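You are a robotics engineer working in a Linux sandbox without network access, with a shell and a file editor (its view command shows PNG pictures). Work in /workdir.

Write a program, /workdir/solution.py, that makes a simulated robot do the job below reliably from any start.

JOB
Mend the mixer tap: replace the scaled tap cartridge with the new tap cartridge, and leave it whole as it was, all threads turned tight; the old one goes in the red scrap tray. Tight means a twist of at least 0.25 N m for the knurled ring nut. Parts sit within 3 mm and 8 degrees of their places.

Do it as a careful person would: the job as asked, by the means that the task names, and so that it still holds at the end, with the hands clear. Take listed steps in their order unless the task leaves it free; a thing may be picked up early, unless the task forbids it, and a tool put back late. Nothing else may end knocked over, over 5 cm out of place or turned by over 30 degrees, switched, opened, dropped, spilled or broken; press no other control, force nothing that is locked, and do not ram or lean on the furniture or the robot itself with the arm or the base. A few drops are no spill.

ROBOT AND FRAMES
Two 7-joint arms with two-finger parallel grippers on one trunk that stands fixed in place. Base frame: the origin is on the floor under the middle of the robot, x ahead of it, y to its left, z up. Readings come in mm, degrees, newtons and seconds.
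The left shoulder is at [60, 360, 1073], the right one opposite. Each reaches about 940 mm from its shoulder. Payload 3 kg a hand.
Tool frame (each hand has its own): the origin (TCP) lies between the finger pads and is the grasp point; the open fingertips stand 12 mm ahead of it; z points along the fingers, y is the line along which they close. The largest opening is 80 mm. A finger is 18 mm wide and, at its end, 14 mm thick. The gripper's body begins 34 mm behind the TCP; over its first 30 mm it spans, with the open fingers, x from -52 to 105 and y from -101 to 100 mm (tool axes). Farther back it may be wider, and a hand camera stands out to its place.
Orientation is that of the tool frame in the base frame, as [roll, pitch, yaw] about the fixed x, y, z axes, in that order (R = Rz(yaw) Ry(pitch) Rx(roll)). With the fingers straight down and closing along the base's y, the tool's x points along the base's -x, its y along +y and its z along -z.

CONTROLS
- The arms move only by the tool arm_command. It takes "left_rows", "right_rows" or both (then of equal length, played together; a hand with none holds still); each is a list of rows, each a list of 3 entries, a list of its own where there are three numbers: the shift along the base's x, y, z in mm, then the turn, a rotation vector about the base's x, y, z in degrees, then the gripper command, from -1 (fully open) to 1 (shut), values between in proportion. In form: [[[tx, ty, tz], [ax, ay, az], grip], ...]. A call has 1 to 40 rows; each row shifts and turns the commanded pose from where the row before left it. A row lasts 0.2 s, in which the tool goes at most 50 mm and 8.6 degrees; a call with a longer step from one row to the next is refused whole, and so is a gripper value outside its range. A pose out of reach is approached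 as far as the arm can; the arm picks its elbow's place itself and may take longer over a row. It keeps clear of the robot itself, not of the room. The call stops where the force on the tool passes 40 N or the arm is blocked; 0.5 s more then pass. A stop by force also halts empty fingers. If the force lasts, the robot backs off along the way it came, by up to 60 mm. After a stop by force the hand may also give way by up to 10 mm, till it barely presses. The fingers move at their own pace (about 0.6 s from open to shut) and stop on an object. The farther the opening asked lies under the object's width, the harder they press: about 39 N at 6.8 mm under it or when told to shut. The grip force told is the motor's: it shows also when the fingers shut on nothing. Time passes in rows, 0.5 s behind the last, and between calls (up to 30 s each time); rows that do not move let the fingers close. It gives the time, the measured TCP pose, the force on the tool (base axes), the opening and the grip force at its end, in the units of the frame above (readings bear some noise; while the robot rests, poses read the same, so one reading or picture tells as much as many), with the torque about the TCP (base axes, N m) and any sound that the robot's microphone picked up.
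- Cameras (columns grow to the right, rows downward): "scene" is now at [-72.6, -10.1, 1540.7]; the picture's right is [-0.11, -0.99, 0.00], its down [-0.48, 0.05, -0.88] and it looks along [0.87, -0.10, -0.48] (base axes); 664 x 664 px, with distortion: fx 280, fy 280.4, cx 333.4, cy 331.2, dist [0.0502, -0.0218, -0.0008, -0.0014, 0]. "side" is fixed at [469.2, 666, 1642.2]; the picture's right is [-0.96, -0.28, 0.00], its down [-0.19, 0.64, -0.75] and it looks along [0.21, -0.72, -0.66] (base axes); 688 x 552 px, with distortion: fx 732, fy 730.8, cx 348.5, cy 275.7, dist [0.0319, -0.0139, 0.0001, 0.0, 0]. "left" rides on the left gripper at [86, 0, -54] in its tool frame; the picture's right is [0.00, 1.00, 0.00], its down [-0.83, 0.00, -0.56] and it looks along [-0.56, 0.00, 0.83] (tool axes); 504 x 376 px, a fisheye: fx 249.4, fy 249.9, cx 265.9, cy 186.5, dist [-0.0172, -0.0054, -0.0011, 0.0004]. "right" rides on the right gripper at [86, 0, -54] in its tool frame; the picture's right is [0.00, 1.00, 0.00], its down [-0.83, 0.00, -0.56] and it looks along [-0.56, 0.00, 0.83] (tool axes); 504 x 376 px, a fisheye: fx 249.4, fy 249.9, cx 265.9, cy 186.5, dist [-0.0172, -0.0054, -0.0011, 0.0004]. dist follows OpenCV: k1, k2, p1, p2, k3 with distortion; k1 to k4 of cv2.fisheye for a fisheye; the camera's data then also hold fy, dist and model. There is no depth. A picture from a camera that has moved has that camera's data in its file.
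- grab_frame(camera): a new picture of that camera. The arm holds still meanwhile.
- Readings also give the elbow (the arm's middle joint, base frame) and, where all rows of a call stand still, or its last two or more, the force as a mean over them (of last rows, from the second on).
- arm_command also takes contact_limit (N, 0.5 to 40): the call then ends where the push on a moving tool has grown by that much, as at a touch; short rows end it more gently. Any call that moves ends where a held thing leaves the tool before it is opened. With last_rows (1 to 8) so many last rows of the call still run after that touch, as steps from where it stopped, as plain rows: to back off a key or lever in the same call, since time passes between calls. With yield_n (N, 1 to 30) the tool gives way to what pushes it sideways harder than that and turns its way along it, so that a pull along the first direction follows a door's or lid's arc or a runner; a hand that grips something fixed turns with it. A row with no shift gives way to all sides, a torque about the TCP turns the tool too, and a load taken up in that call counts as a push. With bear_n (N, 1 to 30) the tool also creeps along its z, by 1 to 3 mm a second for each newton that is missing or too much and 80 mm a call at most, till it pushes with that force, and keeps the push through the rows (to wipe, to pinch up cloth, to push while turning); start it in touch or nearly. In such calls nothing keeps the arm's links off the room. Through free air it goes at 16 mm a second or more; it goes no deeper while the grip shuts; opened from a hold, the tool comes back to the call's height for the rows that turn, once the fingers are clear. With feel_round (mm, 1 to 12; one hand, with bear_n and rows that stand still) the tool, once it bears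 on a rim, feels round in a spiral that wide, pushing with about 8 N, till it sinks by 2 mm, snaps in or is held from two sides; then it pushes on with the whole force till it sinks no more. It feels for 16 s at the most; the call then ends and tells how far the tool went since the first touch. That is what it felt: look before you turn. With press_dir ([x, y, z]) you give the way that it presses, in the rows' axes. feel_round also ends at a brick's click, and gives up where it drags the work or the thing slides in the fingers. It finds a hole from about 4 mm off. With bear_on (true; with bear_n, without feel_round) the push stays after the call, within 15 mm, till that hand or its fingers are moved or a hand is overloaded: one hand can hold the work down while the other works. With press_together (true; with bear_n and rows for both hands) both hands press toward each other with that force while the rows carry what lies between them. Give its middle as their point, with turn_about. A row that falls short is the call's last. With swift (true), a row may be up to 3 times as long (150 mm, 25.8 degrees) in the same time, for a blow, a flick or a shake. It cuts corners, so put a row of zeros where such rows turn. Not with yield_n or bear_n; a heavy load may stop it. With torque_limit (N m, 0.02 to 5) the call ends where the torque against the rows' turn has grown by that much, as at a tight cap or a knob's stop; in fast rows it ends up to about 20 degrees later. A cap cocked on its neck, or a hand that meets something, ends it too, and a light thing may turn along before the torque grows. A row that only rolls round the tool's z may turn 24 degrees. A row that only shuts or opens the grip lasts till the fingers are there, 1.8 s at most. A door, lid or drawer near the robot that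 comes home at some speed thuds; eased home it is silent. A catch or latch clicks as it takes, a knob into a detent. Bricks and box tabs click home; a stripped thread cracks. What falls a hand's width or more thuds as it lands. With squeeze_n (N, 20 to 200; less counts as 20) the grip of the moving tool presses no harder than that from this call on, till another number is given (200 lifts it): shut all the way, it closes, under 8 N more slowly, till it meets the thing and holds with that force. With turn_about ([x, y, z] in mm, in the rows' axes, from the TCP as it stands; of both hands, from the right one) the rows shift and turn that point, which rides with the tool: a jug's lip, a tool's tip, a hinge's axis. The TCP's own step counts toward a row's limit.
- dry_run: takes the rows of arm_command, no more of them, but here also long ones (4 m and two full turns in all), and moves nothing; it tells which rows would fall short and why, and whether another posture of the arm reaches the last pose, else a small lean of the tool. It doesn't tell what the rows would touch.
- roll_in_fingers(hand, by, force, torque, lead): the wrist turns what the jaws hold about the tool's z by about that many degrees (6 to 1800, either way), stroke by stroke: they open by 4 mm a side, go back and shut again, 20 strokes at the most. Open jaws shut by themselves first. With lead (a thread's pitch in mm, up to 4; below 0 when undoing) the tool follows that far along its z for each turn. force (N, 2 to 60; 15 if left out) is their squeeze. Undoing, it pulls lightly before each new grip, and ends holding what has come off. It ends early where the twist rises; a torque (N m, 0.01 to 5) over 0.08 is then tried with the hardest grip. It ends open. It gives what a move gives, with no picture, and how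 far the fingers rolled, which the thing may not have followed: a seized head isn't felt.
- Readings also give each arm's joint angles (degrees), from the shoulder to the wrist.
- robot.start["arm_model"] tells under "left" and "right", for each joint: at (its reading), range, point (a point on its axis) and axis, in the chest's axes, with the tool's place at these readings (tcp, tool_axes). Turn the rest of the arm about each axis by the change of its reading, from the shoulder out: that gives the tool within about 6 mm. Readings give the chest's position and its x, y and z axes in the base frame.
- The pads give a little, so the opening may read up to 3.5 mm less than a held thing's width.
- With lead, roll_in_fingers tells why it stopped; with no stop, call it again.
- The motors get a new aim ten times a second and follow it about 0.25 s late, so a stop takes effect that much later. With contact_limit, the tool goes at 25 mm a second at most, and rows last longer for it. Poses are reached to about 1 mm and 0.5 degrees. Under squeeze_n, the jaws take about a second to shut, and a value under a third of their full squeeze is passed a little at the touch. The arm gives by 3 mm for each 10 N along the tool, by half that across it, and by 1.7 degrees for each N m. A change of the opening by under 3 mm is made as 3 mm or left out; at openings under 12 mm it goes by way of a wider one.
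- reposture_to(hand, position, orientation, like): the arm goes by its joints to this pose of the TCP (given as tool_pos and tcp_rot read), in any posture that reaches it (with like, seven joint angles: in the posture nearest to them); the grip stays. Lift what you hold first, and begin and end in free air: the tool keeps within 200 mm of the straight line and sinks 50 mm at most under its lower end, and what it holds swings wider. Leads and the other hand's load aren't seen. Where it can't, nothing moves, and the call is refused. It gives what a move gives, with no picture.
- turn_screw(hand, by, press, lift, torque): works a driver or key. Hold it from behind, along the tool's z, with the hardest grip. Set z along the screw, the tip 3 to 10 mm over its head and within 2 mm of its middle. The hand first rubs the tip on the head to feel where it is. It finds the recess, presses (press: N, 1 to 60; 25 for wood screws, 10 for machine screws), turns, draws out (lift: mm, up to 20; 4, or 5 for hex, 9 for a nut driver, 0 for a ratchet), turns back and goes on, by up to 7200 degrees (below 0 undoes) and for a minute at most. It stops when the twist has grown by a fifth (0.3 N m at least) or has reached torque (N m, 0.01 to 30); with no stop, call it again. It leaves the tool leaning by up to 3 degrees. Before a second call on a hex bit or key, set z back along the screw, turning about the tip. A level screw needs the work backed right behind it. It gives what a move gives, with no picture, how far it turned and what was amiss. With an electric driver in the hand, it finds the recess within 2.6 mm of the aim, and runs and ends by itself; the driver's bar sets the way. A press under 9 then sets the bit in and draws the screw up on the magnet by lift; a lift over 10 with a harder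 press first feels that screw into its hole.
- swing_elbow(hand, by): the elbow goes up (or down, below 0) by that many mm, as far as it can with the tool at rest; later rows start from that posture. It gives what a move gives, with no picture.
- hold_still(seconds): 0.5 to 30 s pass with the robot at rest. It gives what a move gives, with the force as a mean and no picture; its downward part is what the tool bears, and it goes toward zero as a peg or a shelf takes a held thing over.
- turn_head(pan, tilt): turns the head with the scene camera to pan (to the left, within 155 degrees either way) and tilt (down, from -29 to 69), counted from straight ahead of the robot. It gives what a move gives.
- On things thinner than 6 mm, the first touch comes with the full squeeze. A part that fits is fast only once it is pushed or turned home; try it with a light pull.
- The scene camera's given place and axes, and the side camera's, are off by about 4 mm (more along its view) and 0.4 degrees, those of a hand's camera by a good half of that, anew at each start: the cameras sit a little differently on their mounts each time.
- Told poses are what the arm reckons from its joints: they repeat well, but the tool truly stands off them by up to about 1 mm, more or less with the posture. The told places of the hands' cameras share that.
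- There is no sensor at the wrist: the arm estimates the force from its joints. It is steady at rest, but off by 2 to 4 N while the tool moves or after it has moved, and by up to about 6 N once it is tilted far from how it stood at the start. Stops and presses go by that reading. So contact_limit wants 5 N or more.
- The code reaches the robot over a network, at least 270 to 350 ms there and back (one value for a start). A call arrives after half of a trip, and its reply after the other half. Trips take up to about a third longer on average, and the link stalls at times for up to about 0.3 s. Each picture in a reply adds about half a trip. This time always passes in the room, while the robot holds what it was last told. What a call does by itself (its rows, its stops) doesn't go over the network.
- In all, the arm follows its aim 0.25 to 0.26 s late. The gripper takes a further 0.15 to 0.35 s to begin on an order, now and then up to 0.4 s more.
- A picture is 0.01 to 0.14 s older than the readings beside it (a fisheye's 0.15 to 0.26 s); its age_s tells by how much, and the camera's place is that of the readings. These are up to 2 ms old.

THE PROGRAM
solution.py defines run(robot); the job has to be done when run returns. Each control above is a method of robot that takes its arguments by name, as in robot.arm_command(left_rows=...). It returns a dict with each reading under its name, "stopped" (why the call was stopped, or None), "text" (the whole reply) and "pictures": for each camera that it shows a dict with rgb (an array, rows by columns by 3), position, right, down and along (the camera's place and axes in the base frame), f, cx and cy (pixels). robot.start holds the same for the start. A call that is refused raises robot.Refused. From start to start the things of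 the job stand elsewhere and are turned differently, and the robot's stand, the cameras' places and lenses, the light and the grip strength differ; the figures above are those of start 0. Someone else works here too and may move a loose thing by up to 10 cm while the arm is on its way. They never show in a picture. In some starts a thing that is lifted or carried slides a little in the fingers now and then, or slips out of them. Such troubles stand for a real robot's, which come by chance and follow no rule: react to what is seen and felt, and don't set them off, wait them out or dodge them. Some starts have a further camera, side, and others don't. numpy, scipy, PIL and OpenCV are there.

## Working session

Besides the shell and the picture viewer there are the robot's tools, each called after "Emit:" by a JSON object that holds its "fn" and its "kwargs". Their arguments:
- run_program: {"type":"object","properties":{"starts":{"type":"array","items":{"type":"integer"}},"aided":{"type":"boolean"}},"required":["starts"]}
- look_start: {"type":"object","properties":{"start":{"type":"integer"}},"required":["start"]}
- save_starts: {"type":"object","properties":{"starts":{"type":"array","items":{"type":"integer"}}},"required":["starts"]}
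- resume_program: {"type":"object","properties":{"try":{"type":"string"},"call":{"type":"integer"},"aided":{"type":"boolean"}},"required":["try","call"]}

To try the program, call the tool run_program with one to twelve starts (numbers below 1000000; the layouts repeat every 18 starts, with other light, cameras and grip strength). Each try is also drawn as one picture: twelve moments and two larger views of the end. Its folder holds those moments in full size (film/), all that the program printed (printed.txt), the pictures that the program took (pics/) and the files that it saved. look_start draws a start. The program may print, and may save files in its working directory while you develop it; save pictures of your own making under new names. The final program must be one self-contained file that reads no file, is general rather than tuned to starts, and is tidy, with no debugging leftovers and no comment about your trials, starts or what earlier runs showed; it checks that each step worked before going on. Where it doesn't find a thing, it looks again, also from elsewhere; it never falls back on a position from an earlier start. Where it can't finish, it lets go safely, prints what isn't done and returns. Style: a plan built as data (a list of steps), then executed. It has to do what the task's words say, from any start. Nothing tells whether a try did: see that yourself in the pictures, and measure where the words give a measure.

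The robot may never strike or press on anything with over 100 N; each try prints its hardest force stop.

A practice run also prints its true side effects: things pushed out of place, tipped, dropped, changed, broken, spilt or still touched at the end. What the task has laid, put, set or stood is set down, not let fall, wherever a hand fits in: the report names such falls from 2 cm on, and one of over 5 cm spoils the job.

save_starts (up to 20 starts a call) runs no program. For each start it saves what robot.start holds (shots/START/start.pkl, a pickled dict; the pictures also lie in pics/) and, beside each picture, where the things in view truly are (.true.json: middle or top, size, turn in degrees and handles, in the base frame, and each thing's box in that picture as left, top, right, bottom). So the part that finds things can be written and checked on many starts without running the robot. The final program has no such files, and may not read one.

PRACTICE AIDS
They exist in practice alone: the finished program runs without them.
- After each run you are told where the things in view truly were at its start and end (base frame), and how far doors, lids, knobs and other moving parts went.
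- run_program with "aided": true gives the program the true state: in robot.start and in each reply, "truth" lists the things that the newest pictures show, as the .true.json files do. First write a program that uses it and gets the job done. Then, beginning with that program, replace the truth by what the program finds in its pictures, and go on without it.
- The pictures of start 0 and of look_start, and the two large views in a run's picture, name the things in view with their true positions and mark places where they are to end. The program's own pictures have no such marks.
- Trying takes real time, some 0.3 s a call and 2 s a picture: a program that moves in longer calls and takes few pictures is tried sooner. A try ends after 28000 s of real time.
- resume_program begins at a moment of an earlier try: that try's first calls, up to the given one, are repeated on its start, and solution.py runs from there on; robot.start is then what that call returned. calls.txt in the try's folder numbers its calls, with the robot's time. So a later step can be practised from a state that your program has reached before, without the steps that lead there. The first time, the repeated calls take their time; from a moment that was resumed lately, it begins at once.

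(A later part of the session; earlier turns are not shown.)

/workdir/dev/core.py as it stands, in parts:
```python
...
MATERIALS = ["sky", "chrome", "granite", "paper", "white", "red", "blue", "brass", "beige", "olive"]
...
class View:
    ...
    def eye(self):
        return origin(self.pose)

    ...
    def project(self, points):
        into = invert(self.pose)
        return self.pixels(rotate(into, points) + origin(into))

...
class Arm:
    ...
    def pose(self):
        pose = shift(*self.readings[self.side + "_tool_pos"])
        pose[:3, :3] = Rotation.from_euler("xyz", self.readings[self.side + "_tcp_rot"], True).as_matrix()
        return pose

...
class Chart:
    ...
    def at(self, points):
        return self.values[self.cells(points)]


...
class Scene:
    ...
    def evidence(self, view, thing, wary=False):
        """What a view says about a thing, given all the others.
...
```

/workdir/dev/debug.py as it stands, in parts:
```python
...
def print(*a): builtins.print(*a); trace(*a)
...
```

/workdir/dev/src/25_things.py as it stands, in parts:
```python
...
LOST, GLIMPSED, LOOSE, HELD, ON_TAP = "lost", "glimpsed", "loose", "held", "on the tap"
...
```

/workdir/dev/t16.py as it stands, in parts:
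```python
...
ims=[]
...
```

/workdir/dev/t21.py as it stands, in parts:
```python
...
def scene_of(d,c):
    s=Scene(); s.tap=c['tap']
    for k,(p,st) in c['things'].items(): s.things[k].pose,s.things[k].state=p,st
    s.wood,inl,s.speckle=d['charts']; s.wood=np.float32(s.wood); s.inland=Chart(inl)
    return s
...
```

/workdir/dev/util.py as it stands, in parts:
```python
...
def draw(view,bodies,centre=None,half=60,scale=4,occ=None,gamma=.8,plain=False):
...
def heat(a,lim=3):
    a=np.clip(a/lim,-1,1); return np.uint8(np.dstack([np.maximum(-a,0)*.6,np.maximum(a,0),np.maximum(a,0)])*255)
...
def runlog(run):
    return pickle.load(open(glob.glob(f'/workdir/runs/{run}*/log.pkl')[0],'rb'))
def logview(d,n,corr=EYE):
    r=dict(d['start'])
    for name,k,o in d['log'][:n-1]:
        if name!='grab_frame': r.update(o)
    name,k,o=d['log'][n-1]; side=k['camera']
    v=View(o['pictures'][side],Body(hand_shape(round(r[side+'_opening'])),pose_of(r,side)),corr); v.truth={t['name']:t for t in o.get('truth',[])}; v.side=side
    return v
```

View /workdir/runs/027_start21/film.png

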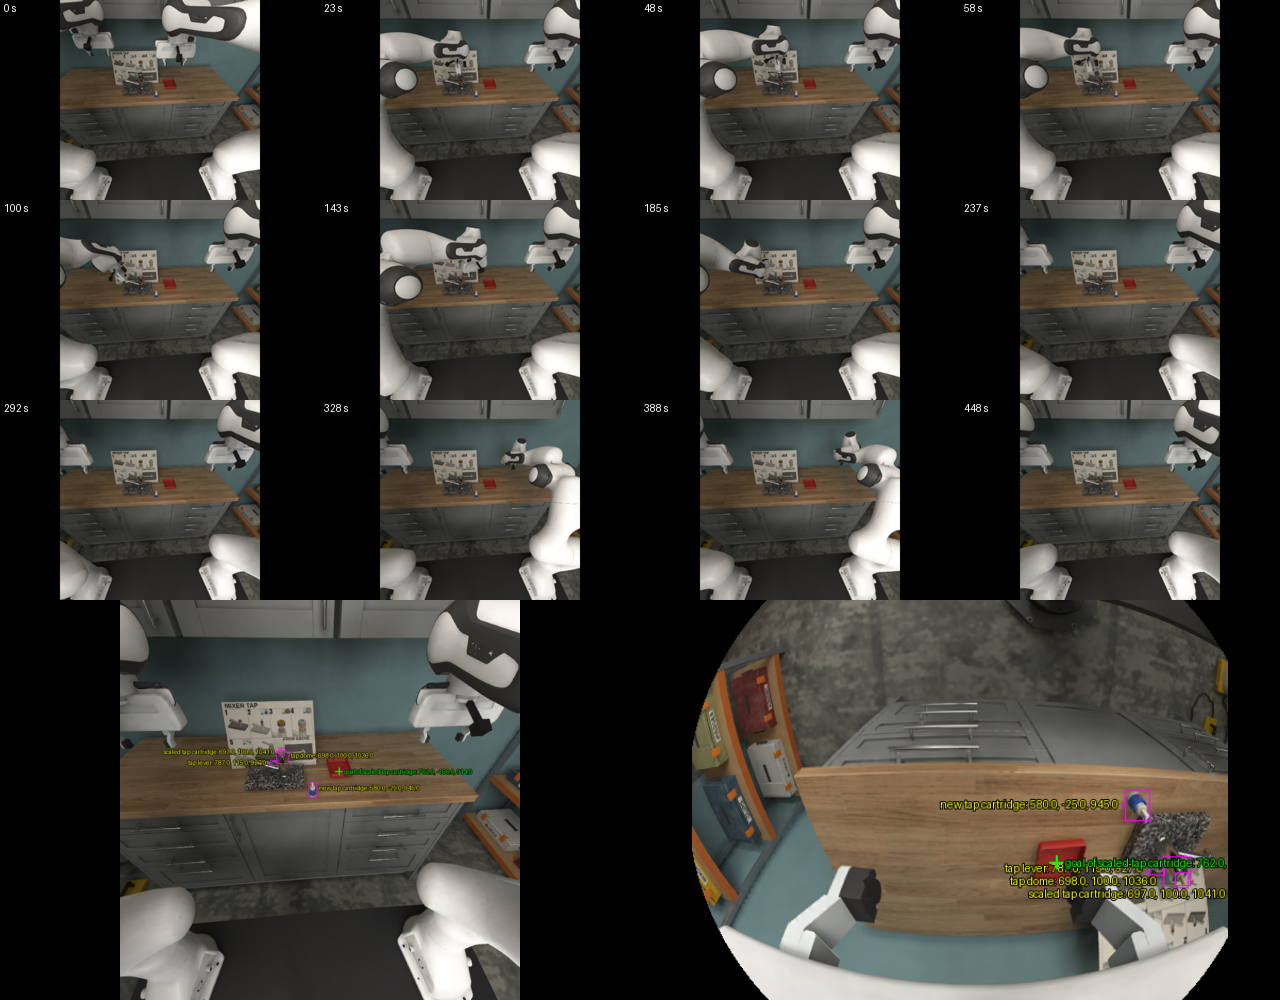

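```bash
cd /workdir/dev; cat src/20_vision.py; cat t21.py t28.py t30.py util.py
```

```text
# ---------------------------------------------------------------------------------------------
# Pictures, and fitting shapes to them
# ---------------------------------------------------------------------------------------------

# Colours as blobs (log red/green, log blue/green, spread), counted from the worktop's wood.
GREY = (-0.17, 0.24)
COLOURS = {
    "wood": [(0.0, 0.0, 0.04), (-0.035, 0.06, 0.028)],
    "grey": [(*GREY, 0.05), (-0.12, 0.17, 0.035), (-0.30, 0.27, 0.07), (-0.38, 0.29, 0.04)],
    "red": [(0.9, 0.17, 0.17), (0.55, 0.15, 0.12), (1.2, 0.17, 0.17)],
    "blue": [(-0.55, 0.77, 0.16), (-0.33, 0.56, 0.09), (-0.82, 0.87, 0.16)],
    "brass": [(0.0, -0.48, 0.13), (-0.03, -0.25, 0.06), (0.15, -0.75, 0.16)],
    "beige": [(-0.115, 0.03, 0.035), (-0.14, 0.12, 0.03)],
    "olive": [(-0.05, -0.045, 0.035), (0.03, -0.07, 0.035)],
}
# "sky" is chrome that mirrors what is above it; "chrome" may mirror the worktop as well.
MATERIALS = ["sky", "chrome", "granite", "paper", "white", "red", "blue", "brass", "beige", "olive"]
EDGE_LAYER = len(MATERIALS)
DOUBT = 0.05


def blur(image, sigma):
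    return cv2.GaussianBlur(image, (0, 0), sigma)


def disc(width):
    return cv2.getStructuringElement(cv2.MORPH_ELLIPSE, (width, width))


def ramp(values, low, high):
    return np.clip((values - low) / (high - low), 0, 1)


def sample(image, columns, rows):
    """The image's values at places between its pixels; zero outside it."""
    flat = [np.asarray(axis, np.float32).reshape(-1, axis.shape[-1]) for axis in (columns, rows)]
    return cv2.remap(image, *flat, cv2.INTER_LINEAR).reshape(columns.shape + image.shape[2:])


def whiten(image, sigma):
    """The image's detail at one scale, with even contrast."""
    detail = blur(image, sigma) - blur(image, 3 * sigma)
    return detail / np.sqrt(blur(detail ** 2, 5 * sigma) + 0.03 ** 2)


class View:
    """A hand camera's picture, with the camera's pose and the hand that shows in it."""

    def __init__(self, picture, hand, correction=EYE):
        self.rgb = np.asarray(picture["rgb"], np.float32)
        self.lens = picture["f"], picture["fy"], picture["cx"], picture["cy"]
        self.distortion = picture["dist"]
        self.told = pose_from(picture["position"], [picture[axis] for axis in ("right", "down", "along")])
        self.pose = self.told @ correction
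        self.hand = hand
        self.lit = cv2.erode(np.uint8(blur(self.rgb.max(-1), 1.5) > 9), np.ones((5, 5), np.uint8)) > 0
        self.light = np.log(self.rgb.mean(-1) + 8)

    @property
    def eye(self):
        return origin(self.pose)

    def bend(self, angle):
        """How far from the middle of the picture the fisheye puts a ray."""
        k1, k2, k3, k4 = self.distortion
        square = angle * angle
        return angle * (1 + square * (k1 + square * (k2 + square * (k3 + square * k4))))

    def pixels(self, points):
        """Columns and rows of points given in the camera's frame."""
        x, y, z = (points[..., axis].astype(np.float32) for axis in range(3))
        off_axis = np.sqrt(x * x + y * y) + 1e-6
        scale = self.bend(np.minimum(np.arctan2(off_axis, z), 1.6)) / off_axis
        fx, fy, cx, cy = self.lens
        return fx * scale * x + cx, fy * scale * y + cy

    def project(self, points):
        into = invert(self.pose)
        return self.pixels(rotate(into, points) + origin(into))

    def ground(self, height):
        """Where each pixel's ray meets a level plane."""
        fx, fy, cx, cy = self.lens
        rows, columns = np.indices(self.light.shape)
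        x, y = (columns - cx) / fx, (rows - cy) / fy
        radius = np.hypot(x, y) + 1e-9
        angles = np.linspace(0, 1.6, 200)
        angle = np.interp(radius, self.bend(angles), angles)
        scale = np.sin(angle) / radius
        rays = rotate(self.pose, np.stack([x * scale, y * scale, np.cos(angle)], -1))
        return self.eye + rays * ((height - self.eye[2]) / np.minimum(rays[..., 2:], -1e-3))

    def like(self):
        """How much each pixel looks like each material, from 0 to 1."""
        logs = np.log(blur(self.rgb, 0.8) + 8)
        chroma = logs[..., [0, 2]] - logs[..., [1]]
        counts = np.histogram2d(*chroma[self.lit].T, 200, [(-1, 1)] * 2)[0]
        counts = blur(counts, 2)
        both = counts * np.roll(counts, np.round(np.multiply(GREY, -100)).astype(int), (0, 1)) ** 0.5
        wood = (np.array(np.unravel_index(both.argmax(), both.shape)) + 0.5) / 100 - 1
        is_wood = self.lit & (norm(chroma - wood) < 0.06)
        chroma -= np.median(chroma[is_wood], axis=0)
        brightness = logs[..., 1] - np.median(logs[..., 1][is_wood])
        noise = (1.2 * np.exp(-logs[..., 1])) ** 2
        like = {name: np.max([np.exp(-((chroma[..., 0] - red) ** 2 + (chroma[..., 1] - blue) ** 2)
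                                     / (2 * (spread ** 2 + noise))) for red, blue, spread in blobs], 0)
                for name, blobs in COLOURS.items()}
        clipped, glare = ramp(self.rgb[..., 0], 244, 253), ramp(self.rgb.min(-1), 215, 235)
        wood, grey = np.maximum(like["wood"], clipped - glare), np.maximum(like["grey"], glare)
        speckle = blur(np.minimum(np.abs(self.light - blur(self.light, 2.5)), 0.15), 3.0)
        like.update(
            wood=wood, grey=grey, sky=np.maximum(grey, 0.1), chrome=np.maximum(grey, wood),
            granite=grey * ramp(speckle, 0.035, 0.07) * ramp(blur(brightness, 4), 0.2, -0.1),
            paper=grey * ramp(blur(brightness, 2), -0.7, -0.1),
            white=grey * ramp(brightness, -1.2, -0.5),
            beige=np.maximum(like["beige"], 0.3 * grey + 0.2 * wood),
            olive=np.max([like["olive"], like["beige"], 0.5 * wood, 0.3 * grey], 0))
        return like

    def edge_layers(self):
        """The strength of edges, times the cosine and the sine of twice their normal's angle."""
        logs = np.log(blur(self.rgb, 0.7) + 12)
        mean = logs.mean(-1, keepdims=True)
        channels = np.dstack([mean, 2 * (logs - mean)])
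        gx, gy = (cv2.Sobel(channels, cv2.CV_32F, dx, 1 - dx, scale=1 / 8) for dx in (1, 0))
        xx, yy, xy = (gx * gx).sum(-1), (gy * gy).sum(-1), (gx * gy).sum(-1)
        scale = self.lit / np.sqrt((xx + yy + 1e-9) * (blur(xx + yy, 3.5) + 0.035 ** 2))
        return [(xx - yy) * scale, 2 * xy * scale]

    def footprints(self, body):
        """Yields each material of a body with the pixels that it may cover."""
        points = place(body.pose, body.shape.points)
        sizes = self.lens[0] * (0.72 * body.shape.step + 1.5) / norm(points - self.eye) + 1
        discs = np.stack([*self.project(points), sizes], -1).round().astype(int)
        for material in set(body.shape.materials):
            mask = np.zeros(self.light.shape, np.uint8)
            for column, row, size in discs[body.shape.materials == material].tolist():
                cv2.circle(mask, (column, row), size, 1, -1)
            yield material, mask


class Evidence:
    """For each pixel of a view, how much better each material explains it than what is known."""

    def __init__(self, view, known=(), beyond=0.0, granite=1.0, paper=1.0):
        self.view, self.occluders = view, [view.hand, *known]
        like = view.like
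        usual = dict(like, granite=like["grey"] * granite, paper=paper, hand=1)
        masks = [footprint for body in self.occluders for footprint in view.footprints(body)]
        explained = np.maximum(like["wood"], beyond)
        for material, mask in masks:
            if material == "red":
                explained *= 1 - cv2.erode(mask, np.ones((25, 25), np.uint8))
        for material, mask in masks:
            explained = np.maximum(explained, mask * usual[material])
        layers = [np.log((like[name] + DOUBT) / (explained + DOUBT)) * view.lit for name in MATERIALS]
        self.layers = np.float32(layers + view.edge_layers())
        self.blurred = {}

    def lookup(self, layer, columns, rows, sigma):
        """The values of the layers, blurred by sigma pixels."""
        sigma = round(2 ** (round(2 * np.log2(max(sigma, 0.4))) / 2), 2)
        if sigma not in self.blurred:
            layers = np.stack([blur(image, sigma) for image in self.layers])
            layers[EDGE_LAYER:] *= np.hypot(1, sigma / 1.5) ** 0.7
            layers[:, [0, -1]] = 0
            self.blurred[sigma] = layers.reshape(-1, layers.shape[-1])
        height = self.layers.shape[1]
        return sample(self.blurred[sigma], columns, np.clip(rows, 0, height - 1) + height * layer)


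class Template:
    """The patches and edges of a body that a view should show, to score poses close to the body's."""

    def __init__(self, body, evidence, thinning=1, occluders=None):
        self.evidence, view, shape = evidence, evidence.view, body.shape
        eye = place(invert(body.pose), view.eye)[0]
        facing = (shape.areas * unit(eye - shape.points)).sum(-1)
        patches = np.flatnonzero(facing > 0)[::thinning]
        points, pieces = (column[::thinning] for column in shape.edges(eye))
        world = place(body.pose, np.concatenate([shape.points[patches], points]))
        seen = np.ones(len(world), bool)
        for other in [body, *(evidence.occluders if occluders is None else occluders)]:
            seen[seen] = ~other.hides(world[seen], view.eye)
        patches, in_sight = patches[seen[:len(patches)]], seen[len(patches):]
        points, pieces = points[in_sight], pieces[in_sight]

        normals, rays = unit(shape.areas[patches]), unit(eye - shape.points[patches])
        mirrored = rotate(body.pose, 2 * (normals * rays).sum(-1, keepdims=True) * normals - rays)
        materials = shape.materials[patches]
        materials = np.where((materials == "chrome") & (mirrored[:, 2] > 0.1), "sky", materials)
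        areas = (facing * shape.rarity)[patches] * thinning / 100

        ends = [np.array(view.project(place(body.pose, points + side * pieces))) for side in (-0.5, 0.5)]
        twice = 2 * np.arctan2(*(ends[1] - ends[0])[::-1])
        lengths = norm(np.cross(pieces, unit(eye - points))) * thinning / 10

        self.points = np.concatenate([shape.points[patches], points, points])
        self.layer = np.float32([MATERIALS.index(name) for name in materials]
                                + [EDGE_LAYER] * len(points) + [EDGE_LAYER + 1] * len(points))
        self.weights = np.concatenate([areas, -lengths * np.cos(twice), -lengths * np.sin(twice)])
        self.outline = lengths.sum()
        self.ideal = 2 * areas[~np.isin(materials, ("chrome", "olive"))].sum() + 0.8 * self.outline
        self.middle, self.range = shape.middle, norm(eye - shape.middle)
        self.pixels_per_mm = view.lens[0] / self.range

    def score(self, poses, sigma, camera=None, first_layer=0):
        """How well each pose matches, with the picture blurred by sigma mm."""
        if not len(self.points):
            return np.zeros(len(poses))
        view = self.evidence.view
        poses = invert(view.pose if camera is None else camera) @ poses
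        columns, rows = view.pixels(place(poses, self.points))
        values = self.evidence.lookup(self.layer, columns, rows, sigma * self.pixels_per_mm)
        nearness = self.range / norm(place(poses, self.middle)[:, 0])
        return (values @ (self.weights * (self.layer >= first_layer)) - 0.2 * self.outline) * nearness ** 2


def maximise(score, spread, rounds=10, count=120):
    """The parameters near zero that score best, by sampling with a shrinking spread."""
    random = np.random.default_rng(0)
    spread = np.asarray(spread, float)
    free = spread > 0
    mean, covariance = np.zeros(free.sum()), np.diag(spread[free] ** 2)
    weights = np.log(count // 6 + 1) - np.log(np.arange(1, count // 6 + 1))
    weights /= weights.sum()
    trials = np.zeros((count, len(spread)))
    for _ in range(rounds):
        steps = random.standard_normal((count, len(mean))) @ np.linalg.cholesky(covariance).T
        steps[0] = 0
        trials[:, free] = mean + steps
        best = steps[np.argsort(-score(trials))[:len(weights)]]
        mean = mean + weights @ best
        covariance = 0.3 * covariance + 0.7 * (best.T * weights) @ best
    trials[0, free] = mean
    return trials[0]


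@dataclass
class Fit:
    """A body as found in pictures; the quality is its score as a share of a clear sighting's."""
    body: Body
    score: float
    quality: float


def rate(body, evidences, sigma=0.6):
    templates = [Template(body, evidence) for evidence in evidences]
    score, edges, ideal, outline = np.sum(
        [(template.score(body.pose[None], sigma)[0], template.score(body.pose[None], sigma, None, EDGE_LAYER)[0],
          template.ideal, template.outline) for template in templates], axis=0)
    return Fit(body, score, min(score / (ideal + 5), edges / (0.55 * outline + 1)))


def refine(body, evidences, spread, sigmas=(1.5, 0.6), axes=EYE, stiffness=0.0):
    """Fits a body's pose.

    The spread tells how far it may be off: three shifts and three turns along the axes, and its
    spin about its own axis. The stiffness is the price of using all of that.
    """
    spread = np.asarray(spread, float)
    pivot = moved_to(axes, body.middle)

    def poses(steps):
        change = pivot @ shift(*steps.T[:3]) @ turn(*steps.T[3:6]) @ invert(pivot)
        return change @ body.pose @ turn(z=steps.T[6])

    def score(trials):
        steps = found + trials
        price = stiffness * ((steps / (spread + 1e-9)) ** 2).sum(-1)
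        return sum(template.score(poses(steps), sigma) for template in templates) - price

    found = np.zeros(7)
    for stage, sigma in enumerate(sigmas):
        thinning = 1 if sigma < 0.4 * body.shape.step else 3
        templates = [Template(Body(body.shape, poses(found)), evidence, thinning) for evidence in evidences]
        found = found + maximise(score, spread * 0.4 ** stage, rounds=4 + np.count_nonzero(spread))
    return rate(Body(body.shape, poses(found)), evidences, sigmas[-1])


def calibrate(evidences, bodies):
    """Fits the camera's mounting error and the tap's pose to several views of the tap.

    Outlines pin the tap down, and the slab's speckle has to lie alike in all the views.
    Returns the camera's correction and the tap's pose.
    """
    spread = np.array([2.5, 2.5, 2.5, 0.25, 0.25, 0.25, 5, 5, 1.5])
    views, tap = [evidence.view for evidence in evidences], bodies[0].pose
    mounts = [invert(tap) @ body.pose for body in bodies]
    x, y = grid(np.arange(-80, 165, 3.5), np.arange(-68, 70, 3.5))
    specks = np.stack([x, y, 0 * x + SLAB_TOP], -1)

    def unpack(steps):
        return shift(*steps.T[:3]) @ turn(*steps.T[3:6]), tap @ shift(*steps.T[6:8]) @ turn(z=steps.T[8])

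    def score(trials):
        steps = found + trials
        corrections, taps = unpack(steps)
        cameras = [view.told @ corrections for view in views]
        outlines = sum(template.score(taps @ mount, sigma, camera)
                       for camera, row in zip(cameras, templates) for template, mount in zip(row, mounts))
        looks = [sample(speckle, *view.pixels(place(invert(camera) @ taps, specks))) * seen
                 for view, camera, speckle, seen in zip(views, cameras, speckles, in_sight)]
        agreement = sum((one * other).sum(-1) for one, other in itertools.combinations(looks, 2))
        return outlines + agreement / 12 - 3 * ((steps / spread) ** 2).sum(-1)

    found = np.zeros(len(spread))
    for stage, sigma in enumerate((3.0, 1.5, 0.7)):
        correction, pose = unpack(found)
        placed = [Body(body.shape, pose @ mount) for body, mount in zip(bodies, mounts)]
        for view in views:
            view.pose = view.told @ correction
        templates = [[Template(body, evidence, 2, [evidence.view.hand, *placed]) for body in placed]
                     for evidence in evidences]
        speckles = [whiten(view.light, sigma * row[0].pixels_per_mm) for view, row in zip(views, templates)]
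        in_sight = [~np.any([body.hides(place(pose, specks), view.eye) for body in [view.hand, *placed]], 0)
                    for view in views]
        found = found + maximise(score, spread * 0.6 * 0.4 ** stage, rounds=16, count=100)
    correction, pose = unpack(found)
    for view in views:
        view.pose = view.told @ correction
    return correction, pose

# scores of the four spins of the new cartridge in logged close views
from util import *
def scene_of(d,c):
    s=Scene(); s.tap=c['tap']
    for k,(p,st) in c['things'].items(): s.things[k].pose,s.things[k].state=p,st
    s.wood,inl,s.speckle=d['charts']; s.wood=np.float32(s.wood); s.inland=Chart(inl)
    return s
if __name__=='__main__':
  for run in sys.argv[1:]:
    d=runlog(run); k=0
    for c in d['cases']:
        if c['thing']!='new cartridge' or c['kind'] not in('confirm','inspect') or not c['n']: continue
        k+=1
        if k>6: break
        s=scene_of(d,c); v=logview(d,c['n'],c['corr']); t=v.truth.get('new tap cartridge')
        if not t or t.get('tilt',0)>5: continue
        th=s.things['new cartridge']; ev=[s.evidence(v,th)]
        P=shift(*t['centre'])@turn(z=t['yaw']+180)@shift(z=-35)
        az=wrap(heading(place(invert(P),v.eye)[0])-90)
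        f=[refine(Body(th.shape,P@turn(z=a)),ev,freedom(th,P,4,8),(2.5,1.2,.6),stiffness=.5) for a in (0,90,180,270)]
        print(run,c['kind'],c['n'],c['side'][0],'key az %4.0f range %.0f'%(az,norm(v.eye-origin(P))),np.array([x.score for x in f]).round(1),'q %.2f'%f[0].quality,'err %.1f'%difference(Thing(th.shape,P,'',''),f[0].body.pose)[1] if 0 else turn_between(P,f[0].body.pose)[2].round(1))
from t21 import *
d=runlog('025_start23'); ims=[]; ims2=[]
for n in (95,100,105,110,128,139):
    c=next(c for c in d['cases'] if c['n']==n); s=scene_of(d,c); v=logview(d,n,c['corr']); t=v.truth['scaled tap cartridge']; th=s.things['scaled cartridge']
    ims.append(draw(v,[],t['centre'],half=70,scale=2.2,plain=True))
    ev=s.evidence(v,th); w=copy=type('V',(),{})(); w.rgb=heat(ev.layers[MATERIALS.index('beige')])[...,::-1].astype(float); w.project=v.project
    ims2.append(draw(w,[],t['centre'],half=70,scale=2.2,plain=True))
cv2.imwrite('m.png',np.vstack([np.hstack(ims[:3]),np.hstack(ims2[:3]),np.hstack(ims[3:]),np.hstack(ims2[3:])]))
# old cartridge: re-run logged searches and confirms
from t21 import *
for run in ('025_start23','025_start34'):
    d=runlog(run); C=[c for c in d['cases'] if c['thing']=='scaled cartridge' and c['kind'] in('locate','confirm','inspect')]; seen=set()
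    for c in C:
        if c['n'] in seen: continue
        seen.add(c['n']); s=scene_of(d,c); v=logview(d,c['n'],c['corr']); t=v.truth.get('scaled tap cartridge'); th=s.things['scaled cartridge']
        if not t or len(seen)>22: continue
        F,_=s.sightings(th,[v],3)
        print(run[-2:],c['n'],c['kind'][:3],v.side[0],'|'.join('e%.0f q%.2f s%.0f'%(norm(f.body.middle-t['centre']),f.quality,f.score) for f in F))
import pickle,glob,json,os,sys,time
from core import *
from mont import tile
np.set_printoptions(precision=2,suppress=True,linewidth=170)
def poseof(p,R):
    T=np.eye(4);T[:3,:3]=R;T[:3,3]=p;return T
def data(run):
    return pickle.load(open(glob.glob(f'/workdir/runs/{run}*/data.pkl')[0],'rb'))
def draw(view,bodies,centre=None,half=60,scale=4,occ=None,gamma=.8,plain=False):
    h,w=view.rgb.shape[:2]
    if centre is None: l,t,r,b=0,0,w,h
    else:
        u,v=view.project(np.asarray(centre,float)); l,t=int(u)-half,int(v)-half; r,b=l+2*half,t+2*half
    M=np.array([[scale,0,-l*scale+(scale-1)/2],[0,scale,-t*scale+(scale-1)/2]],float)
    im=cv2.warpAffine(np.clip(255*(view.rgb[...,::-1]/255)**gamma,0,255).astype(np.uint8),M,(int((r-l)*scale),int((b-t)*scale)),flags=cv2.INTER_CUBIC)
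    if plain: return im
    for B in bodies:
        p,_=B.shape.edges(place(invert(B.pose),view.eye)[0]); p=place(B.pose,p)
        ok=np.ones(len(p),bool)
        for O in (bodies if occ is None else occ): ok&=~O.hides(p,view.eye)
        if not ok.any(): continue
        u,v=view.project(p[ok])
        for x,y in zip(u,v): cv2.circle(im,(int(round((x*M[0,0]+M[0,2])*8)),int(round((y*M[1,1]+M[1,2])*8))),8 if scale>1.5 else 4,(0,255,0),-1,cv2.LINE_AA,3)
    return im
def viewof(e,corr=EYE): return View(e['pic'],Body(hand_shape(round(e['w'])),poseof(e['p'],e['R'])),corr)
def tr(e,n): return next((t for t in e['truth'] if t['name']==n),None)
def heat(a,lim=3):
    a=np.clip(a/lim,-1,1); return np.uint8(np.dstack([np.maximum(-a,0)*.6,np.maximum(a,0),np.maximum(a,0)])*255)
RUNS=['016_start1','016_start3','016_start4','016_start5','016_start6','016_start7']
class Fake:
    def __init__(s,n): s.start=pickle.load(open(f'/workdir/shots/{n}/start.pkl','rb'))
def shot_truth(n):
    out={}
    for f in glob.glob(f'/workdir/shots/{n}/pics/*.true.json'):
        for t in json.load(open(f))['things']: out[t['name']]=t
    return out
SHOTS=sorted(int(x) for x in os.listdir('/workdir/shots') if x.isdigit())
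def pose_of(o,side):
    p=shift(*o[side+'_tool_pos']); p[:3,:3]=Rotation.from_euler('xyz',o[side+'_tcp_rot'],True).as_matrix(); return p
def runlog(run):
    return pickle.load(open(glob.glob(f'/workdir/runs/{run}*/log.pkl')[0],'rb'))
def logview(d,n,corr=EYE):
    r=dict(d['start'])
    for name,k,o in d['log'][:n-1]:
        if name!='grab_frame': r.update(o)
    name,k,o=d['log'][n-1]; side=k['camera']
    v=View(o['pictures'][side],Body(hand_shape(round(r[side+'_opening'])),pose_of(r,side)),corr); v.truth={t['name']:t for t in o.get('truth',[])}; v.side=side
    return v
```

```bash
cd /workdir/dev; cat > t33.py <<'E'
from t21 import *
d=runlog('027_start21'); ims=[]; ims2=[]; T=np.array([787,115,927.])
c0=next(c for c in d['cases'] if c['kind']=='inspect')
for n in (22,24,28,30,32,36,40,111):
    s=scene_of(d,c0); v=logview(d,n,c0['corr']); th=s.things['lever']; th.state=LOST
    print(n,v.eye.round(),np.round(v.project(T)), s.inland.at(T[None]))
    ims.append(draw(v,[],T,half=80,scale=1.8,plain=True))
    ev=s.evidence(v,th,wary=True); w=type('V',(),{})(); w.rgb=heat(ev.layers[MATERIALS.index('sky')])[...,::-1].astype(float); w.project=v.project
    ims2.append(draw(w,[],T,half=80,scale=1.8,plain=True))
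print(s.things['leaflet'].pose.round(1), th.colour)
cv2.imwrite('m.png',np.vstack([np.hstack(ims[:4]),np.hstack(ims2[:4]),np.hstack(ims[4:]),np.hstack(ims2[4:])]))
E
python3 t33.py; cat src/15_shapes.py src/25_things.py
```

```text
22 [ 621.  182. 1243.] [283. 164.] [278.]
24 [ 761.  202. 1243.] [328.  75.] [278.]
28 [ 611.  137. 1183.] [249. 187.] [278.]
30 [ 514.  343. 1102.] [344. 179.] [278.]
32 [ 748.  131. 1191.] [296. 145.] [278.]
36 [ 615.  124. 1134.] [143. 168.] [278.]
40 [ 745.  185. 1104.] [297.  15.] [278.]
111 [ 784.  124. 1197.] [275.  38.] [278.]
[[  1.   -0.    0.  792.3]
 [  0.    1.   -0.  154.2]
 [  0.    0.    1.  908.8]
 [  0.    0.    0.    1. ]] sky

# ---------------------------------------------------------------------------------------------
# What the things look like. A part's frame lies in the middle of its underside; on the tap its
# x points along the spout. The tap's frame lies on its axis, at the level of the worktop.
# ---------------------------------------------------------------------------------------------

SLAB_TOP = 34.0
TAP_TOP = 166.0         # the top of a seated cartridge's stem
NUT_TRAVEL = 4.5        # how far the nut goes along its thread
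SLAB = Shape(Box((-90, 170), (-75, 75), (0, SLAB_TOP - 1), "granite"), step=7)
TAP = Shape(
    Lathe((0, 33, "chrome"), (28.5, 33, "chrome"), (28.5, 36, "chrome"), (25, 37, "chrome"),
          (25, 109, "chrome"), (20, 109, "brass"), (20, 125, "brass"), (18, 125, "chrome"),
          (18, 96, "chrome"), (0, 96, "chrome")),
    rod((20, 72), (150, 104), 9.5, "chrome"),
    rod((150, 104), (156, 74), 9.5, "chrome"), step=4)
WHOLE_TAP = Shape(*SLAB.solids, *TAP.solids, rod((0, 109), (0, 174), 23, "chrome"),
                  rod((0, 166), (99, 184), 7, "chrome"), step=7)
TRAY = Shape(
    Box((-55, 55), (-70, 70), (0, 4), "red"),
    *(Box((side * 52, side * 55), (-70, 70), (0, 25), "red") for side in (-1, 1)),
    *(Box((-55, 55), (side * 67, side * 70), (0, 25), "red") for side in (-1, 1)), step=6)
LEAFLET = Shape(Box((0, 2), (-210, 210), (0, 305), "paper", at=turn(y=30)), step=14)

LEVER = Shape(
    Lathe((0, 0, "chrome"), (21.5, 0, "chrome"), (21.5, 24, "chrome"), (18.5, 27, "chrome"),
          (0, 27, "chrome")),
    Box((-4.5, 4.5), (-4.5, 4.5), (-0.2, 1), "chrome"),
    Box((0, 84.3), (-8.3, 8.3), (-3, 3), "chrome", at=shift(16, 0, 22) @ turn(y=-10)),
    *(Lathe((0, 26, colour), (2.7, 26, colour), (2.7, 27.8, colour), (0, 27.8, colour), at=shift(y=y))
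      for colour, y in (("red", 4.5), ("blue", -4.5))))
DOME = Shape(Lathe((24.2, 0, "chrome"), (25.7, 0, "chrome"), (24.7, 31.2, "chrome"),
                   (13, 34.3, "chrome"), (13, 32.8, "chrome"), (23.2, 29.8, "chrome")))
NUT = Shape(Lathe((20.3, 0, "brass"), (23.4, 0, "brass"), (23.4, 20.4, "brass"),
                  (12.2, 21, "brass"), (12.2, 17.5, "brass"), (20.3, 17.5, "brass")))
NEW_CARTRIDGE = Shape(
    Lathe((0, 0, "white"), (17.5, 0, "white"), (17.5, 9, "blue"), (17.5, 34, "blue"),
          (11.9, 34, "white"), (11.9, 47, "white"), (0, 47, "white")),
    Box((-4.5, 4.5), (-4.5, 4.5), (47, 70), "white"),
    Box((-2, 2), (17, 19.5), (15, 32), "red"))
OLD_CARTRIDGE = Shape(
    Lathe((0, 0, "beige"), (17.5, 0, "beige"), (17.5, 10, "olive"), (17.5, 34, "olive"),
          (11.9, 34, "beige"), (11.9, 47, "beige"), (5.3, 47, "beige"), (5.3, 70, "beige"), (0, 70, "beige")))

FINGERTIP = 12.0


@functools.cache
def hand_shape(opening):
    """The gripper, in the tool frame."""
    fingers = [Box((-wide, wide), (side * (opening / 2 + inner), side * (opening / 2 + outer)), z, "hand")
               for side in (-1, 1)
               for wide, inner, outer, z in ((9, 0, 14, (-9, FINGERTIP)), (10, 4, 21, (-19, -9)),
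                                             (10.5, 9, 28, (-34, -19)))]
    return Shape(*fingers,
                 Box((-22, 22), (-101, 101), (-44, -34), "hand"),
                 Box((-32, 32), (-101, 101), (-100, -44), "hand"),
                 Box((-52, -32), (-45, 45), (-110, -43.5), "hand"), step=8)


CAMERA_AND_WRIST = Shape(
    Box((-20, 20), (-24, 24), (-32, 0), "hand", at=shift(86, 0, -54) @ turn(y=-34)),
    rod((90, -75), (35, -125), 10, "hand"),
    rod((0, -100), (0, -260), 55, "hand"), step=16)


def hand_points(opening):
    """Points all over the hand, in the tool frame."""
    return np.concatenate([hand_shape(round(opening)).skin, CAMERA_AND_WRIST.skin])


# ---------------------------------------------------------------------------------------------
# The things of the job
# ---------------------------------------------------------------------------------------------

LOST, GLIMPSED, LOOSE, HELD, ON_TAP = "lost", "glimpsed", "loose", "held", "on the tap"
UPRIGHT, LYING, OVERTURNED, UNSTEADY = range(4)


@dataclass(eq=False)
class Thing(Body):
    """Something on the worktop, and what is known of its whereabouts."""
    name: str
    colour: str                         # the material that gives it away in a picture
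    rests: tuple = ((0, 0, 1),)         # which of its own directions may point up when it lies still
    keyed: bool = True                  # whether its spin about its own axis shows
    key: tuple = ()                     # the side with the one mark that tells its quarter turns apart
    state: str = LOST

    def orientations(self):
        """The ways in which it may lie on a level surface."""
        for up in self.rests:
            for yaw in range(0, 360, 20) if self.keyed or abs(up[2]) < 0.9 else [0]:
                yield turn(z=yaw) @ turn(*swing(np.array(up), UP))

    def difference(self, poses):
        """By how many mm and degrees its pose differs from others, as far as it shows."""
        tilted = angle_between(self.pose[:3, 2], poses[..., :3, 2])
        turned = norm(turn_between(self.pose, poses)) if self.keyed else tilted
        return norm(rotate(poses, self.shape.middle) + origin(poses) - self.middle), turned


@dataclass(eq=False)
class Part(Thing):
    """A part of the tap. Heights count from its underside."""
    seat: float = 0.0                   # height of its underside on the tap
    mouth: float = 0.0                  # how far above its seat it first meets the tap
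    holds: tuple = ()                   # (height, width) of grips across it, the usual one first
    spin: float = -90.0                 # the hand's yaw in the usual grip
    leeway: float = 180.0               # how far from that the yaw may be
    crown: tuple = ()                   # (height, opening) at which fingertips press on its top
    length: float = 0.0                 # width of a grip along its axis
    wall: float = 0.0                   # how far off the axis such a grip lies
    rolls: bool = True                  # whether it lies alike on all of its sides
    settles: float = 30.0               # the tilt from which it still falls back upright
    haunts: tuple = ()                  # itself as it lay each time that it had to be moved

    def usual_grasp(self, offset=0.0):
        """The hand's pose in the part's frame, from straight above."""
        return shift(z=self.holds[0][0]) @ turn(z=self.spin + offset) @ DOWN

    def stance(self, poses):
        """How it would come to rest if let go at these poses."""
        tilt = angle_between(poses[..., :3, 2], UP)
        lying = (np.abs(tilt - 90) <= 16) & (self.rolls | (np.abs(poses[..., 2, 0] - 0.2) < 0.55))
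        return np.select([tilt <= self.settles, lying, tilt > 160], [UPRIGHT, LYING, OVERTURNED], UNSTEADY)


def things_of_the_job():
    ring = dict(rests=((0, 0, 1), (1, 0, 0), (0, 0, -1)), keyed=False, wall=15)
    plug = dict(rests=((0, 0, 1), (1, 0, 0)), seat=96, mouth=29, crown=(70, 0), length=70, settles=18)
    things = [
        Thing(LEAFLET, EYE, "leaflet", "paper"),
        Thing(TRAY, EYE, "tray", "red"),
        Part(NEW_CARTRIDGE, EYE, "new cartridge", "blue", **plug, leeway=45, key=(0, 1, 0),
             holds=((50.5, 23.8), (20, 35), (53, 23.8))),
        Part(OLD_CARTRIDGE, EYE, "scaled cartridge", "beige", **plug, keyed=False,
             holds=((20, 35), (50.5, 23.8), (53, 23.8))),
        Part(NUT, EYE, "ring nut", "brass", **ring, seat=113.5, mouth=15, crown=(21, 29), length=21,
             holds=((16.5, 47), (10, 47), (3, 47))),
        Part(DOME, EYE, "dome", "sky", **ring, seat=109, mouth=26, crown=(33.8, 30), length=34,
             holds=((25, 51.5), (16, 51.5), (8, 51.5))),
        Part(LEVER, EYE, "lever", "sky", seat=147, mouth=19, crown=(27, 0), length=27, wall=8,
             holds=((19, 43), (10, 43), (7, 43), (3.5, 43)), spin=180, leeway=0, rolls=False, settles=38,
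             rests=((0, 0, 1), (-0.41, 0, 0.91), (-0.13, 1, 0), (-0.13, -1, 0), (0.11, 0, -1))),
    ]
    return {thing.name: thing for thing in things}
```

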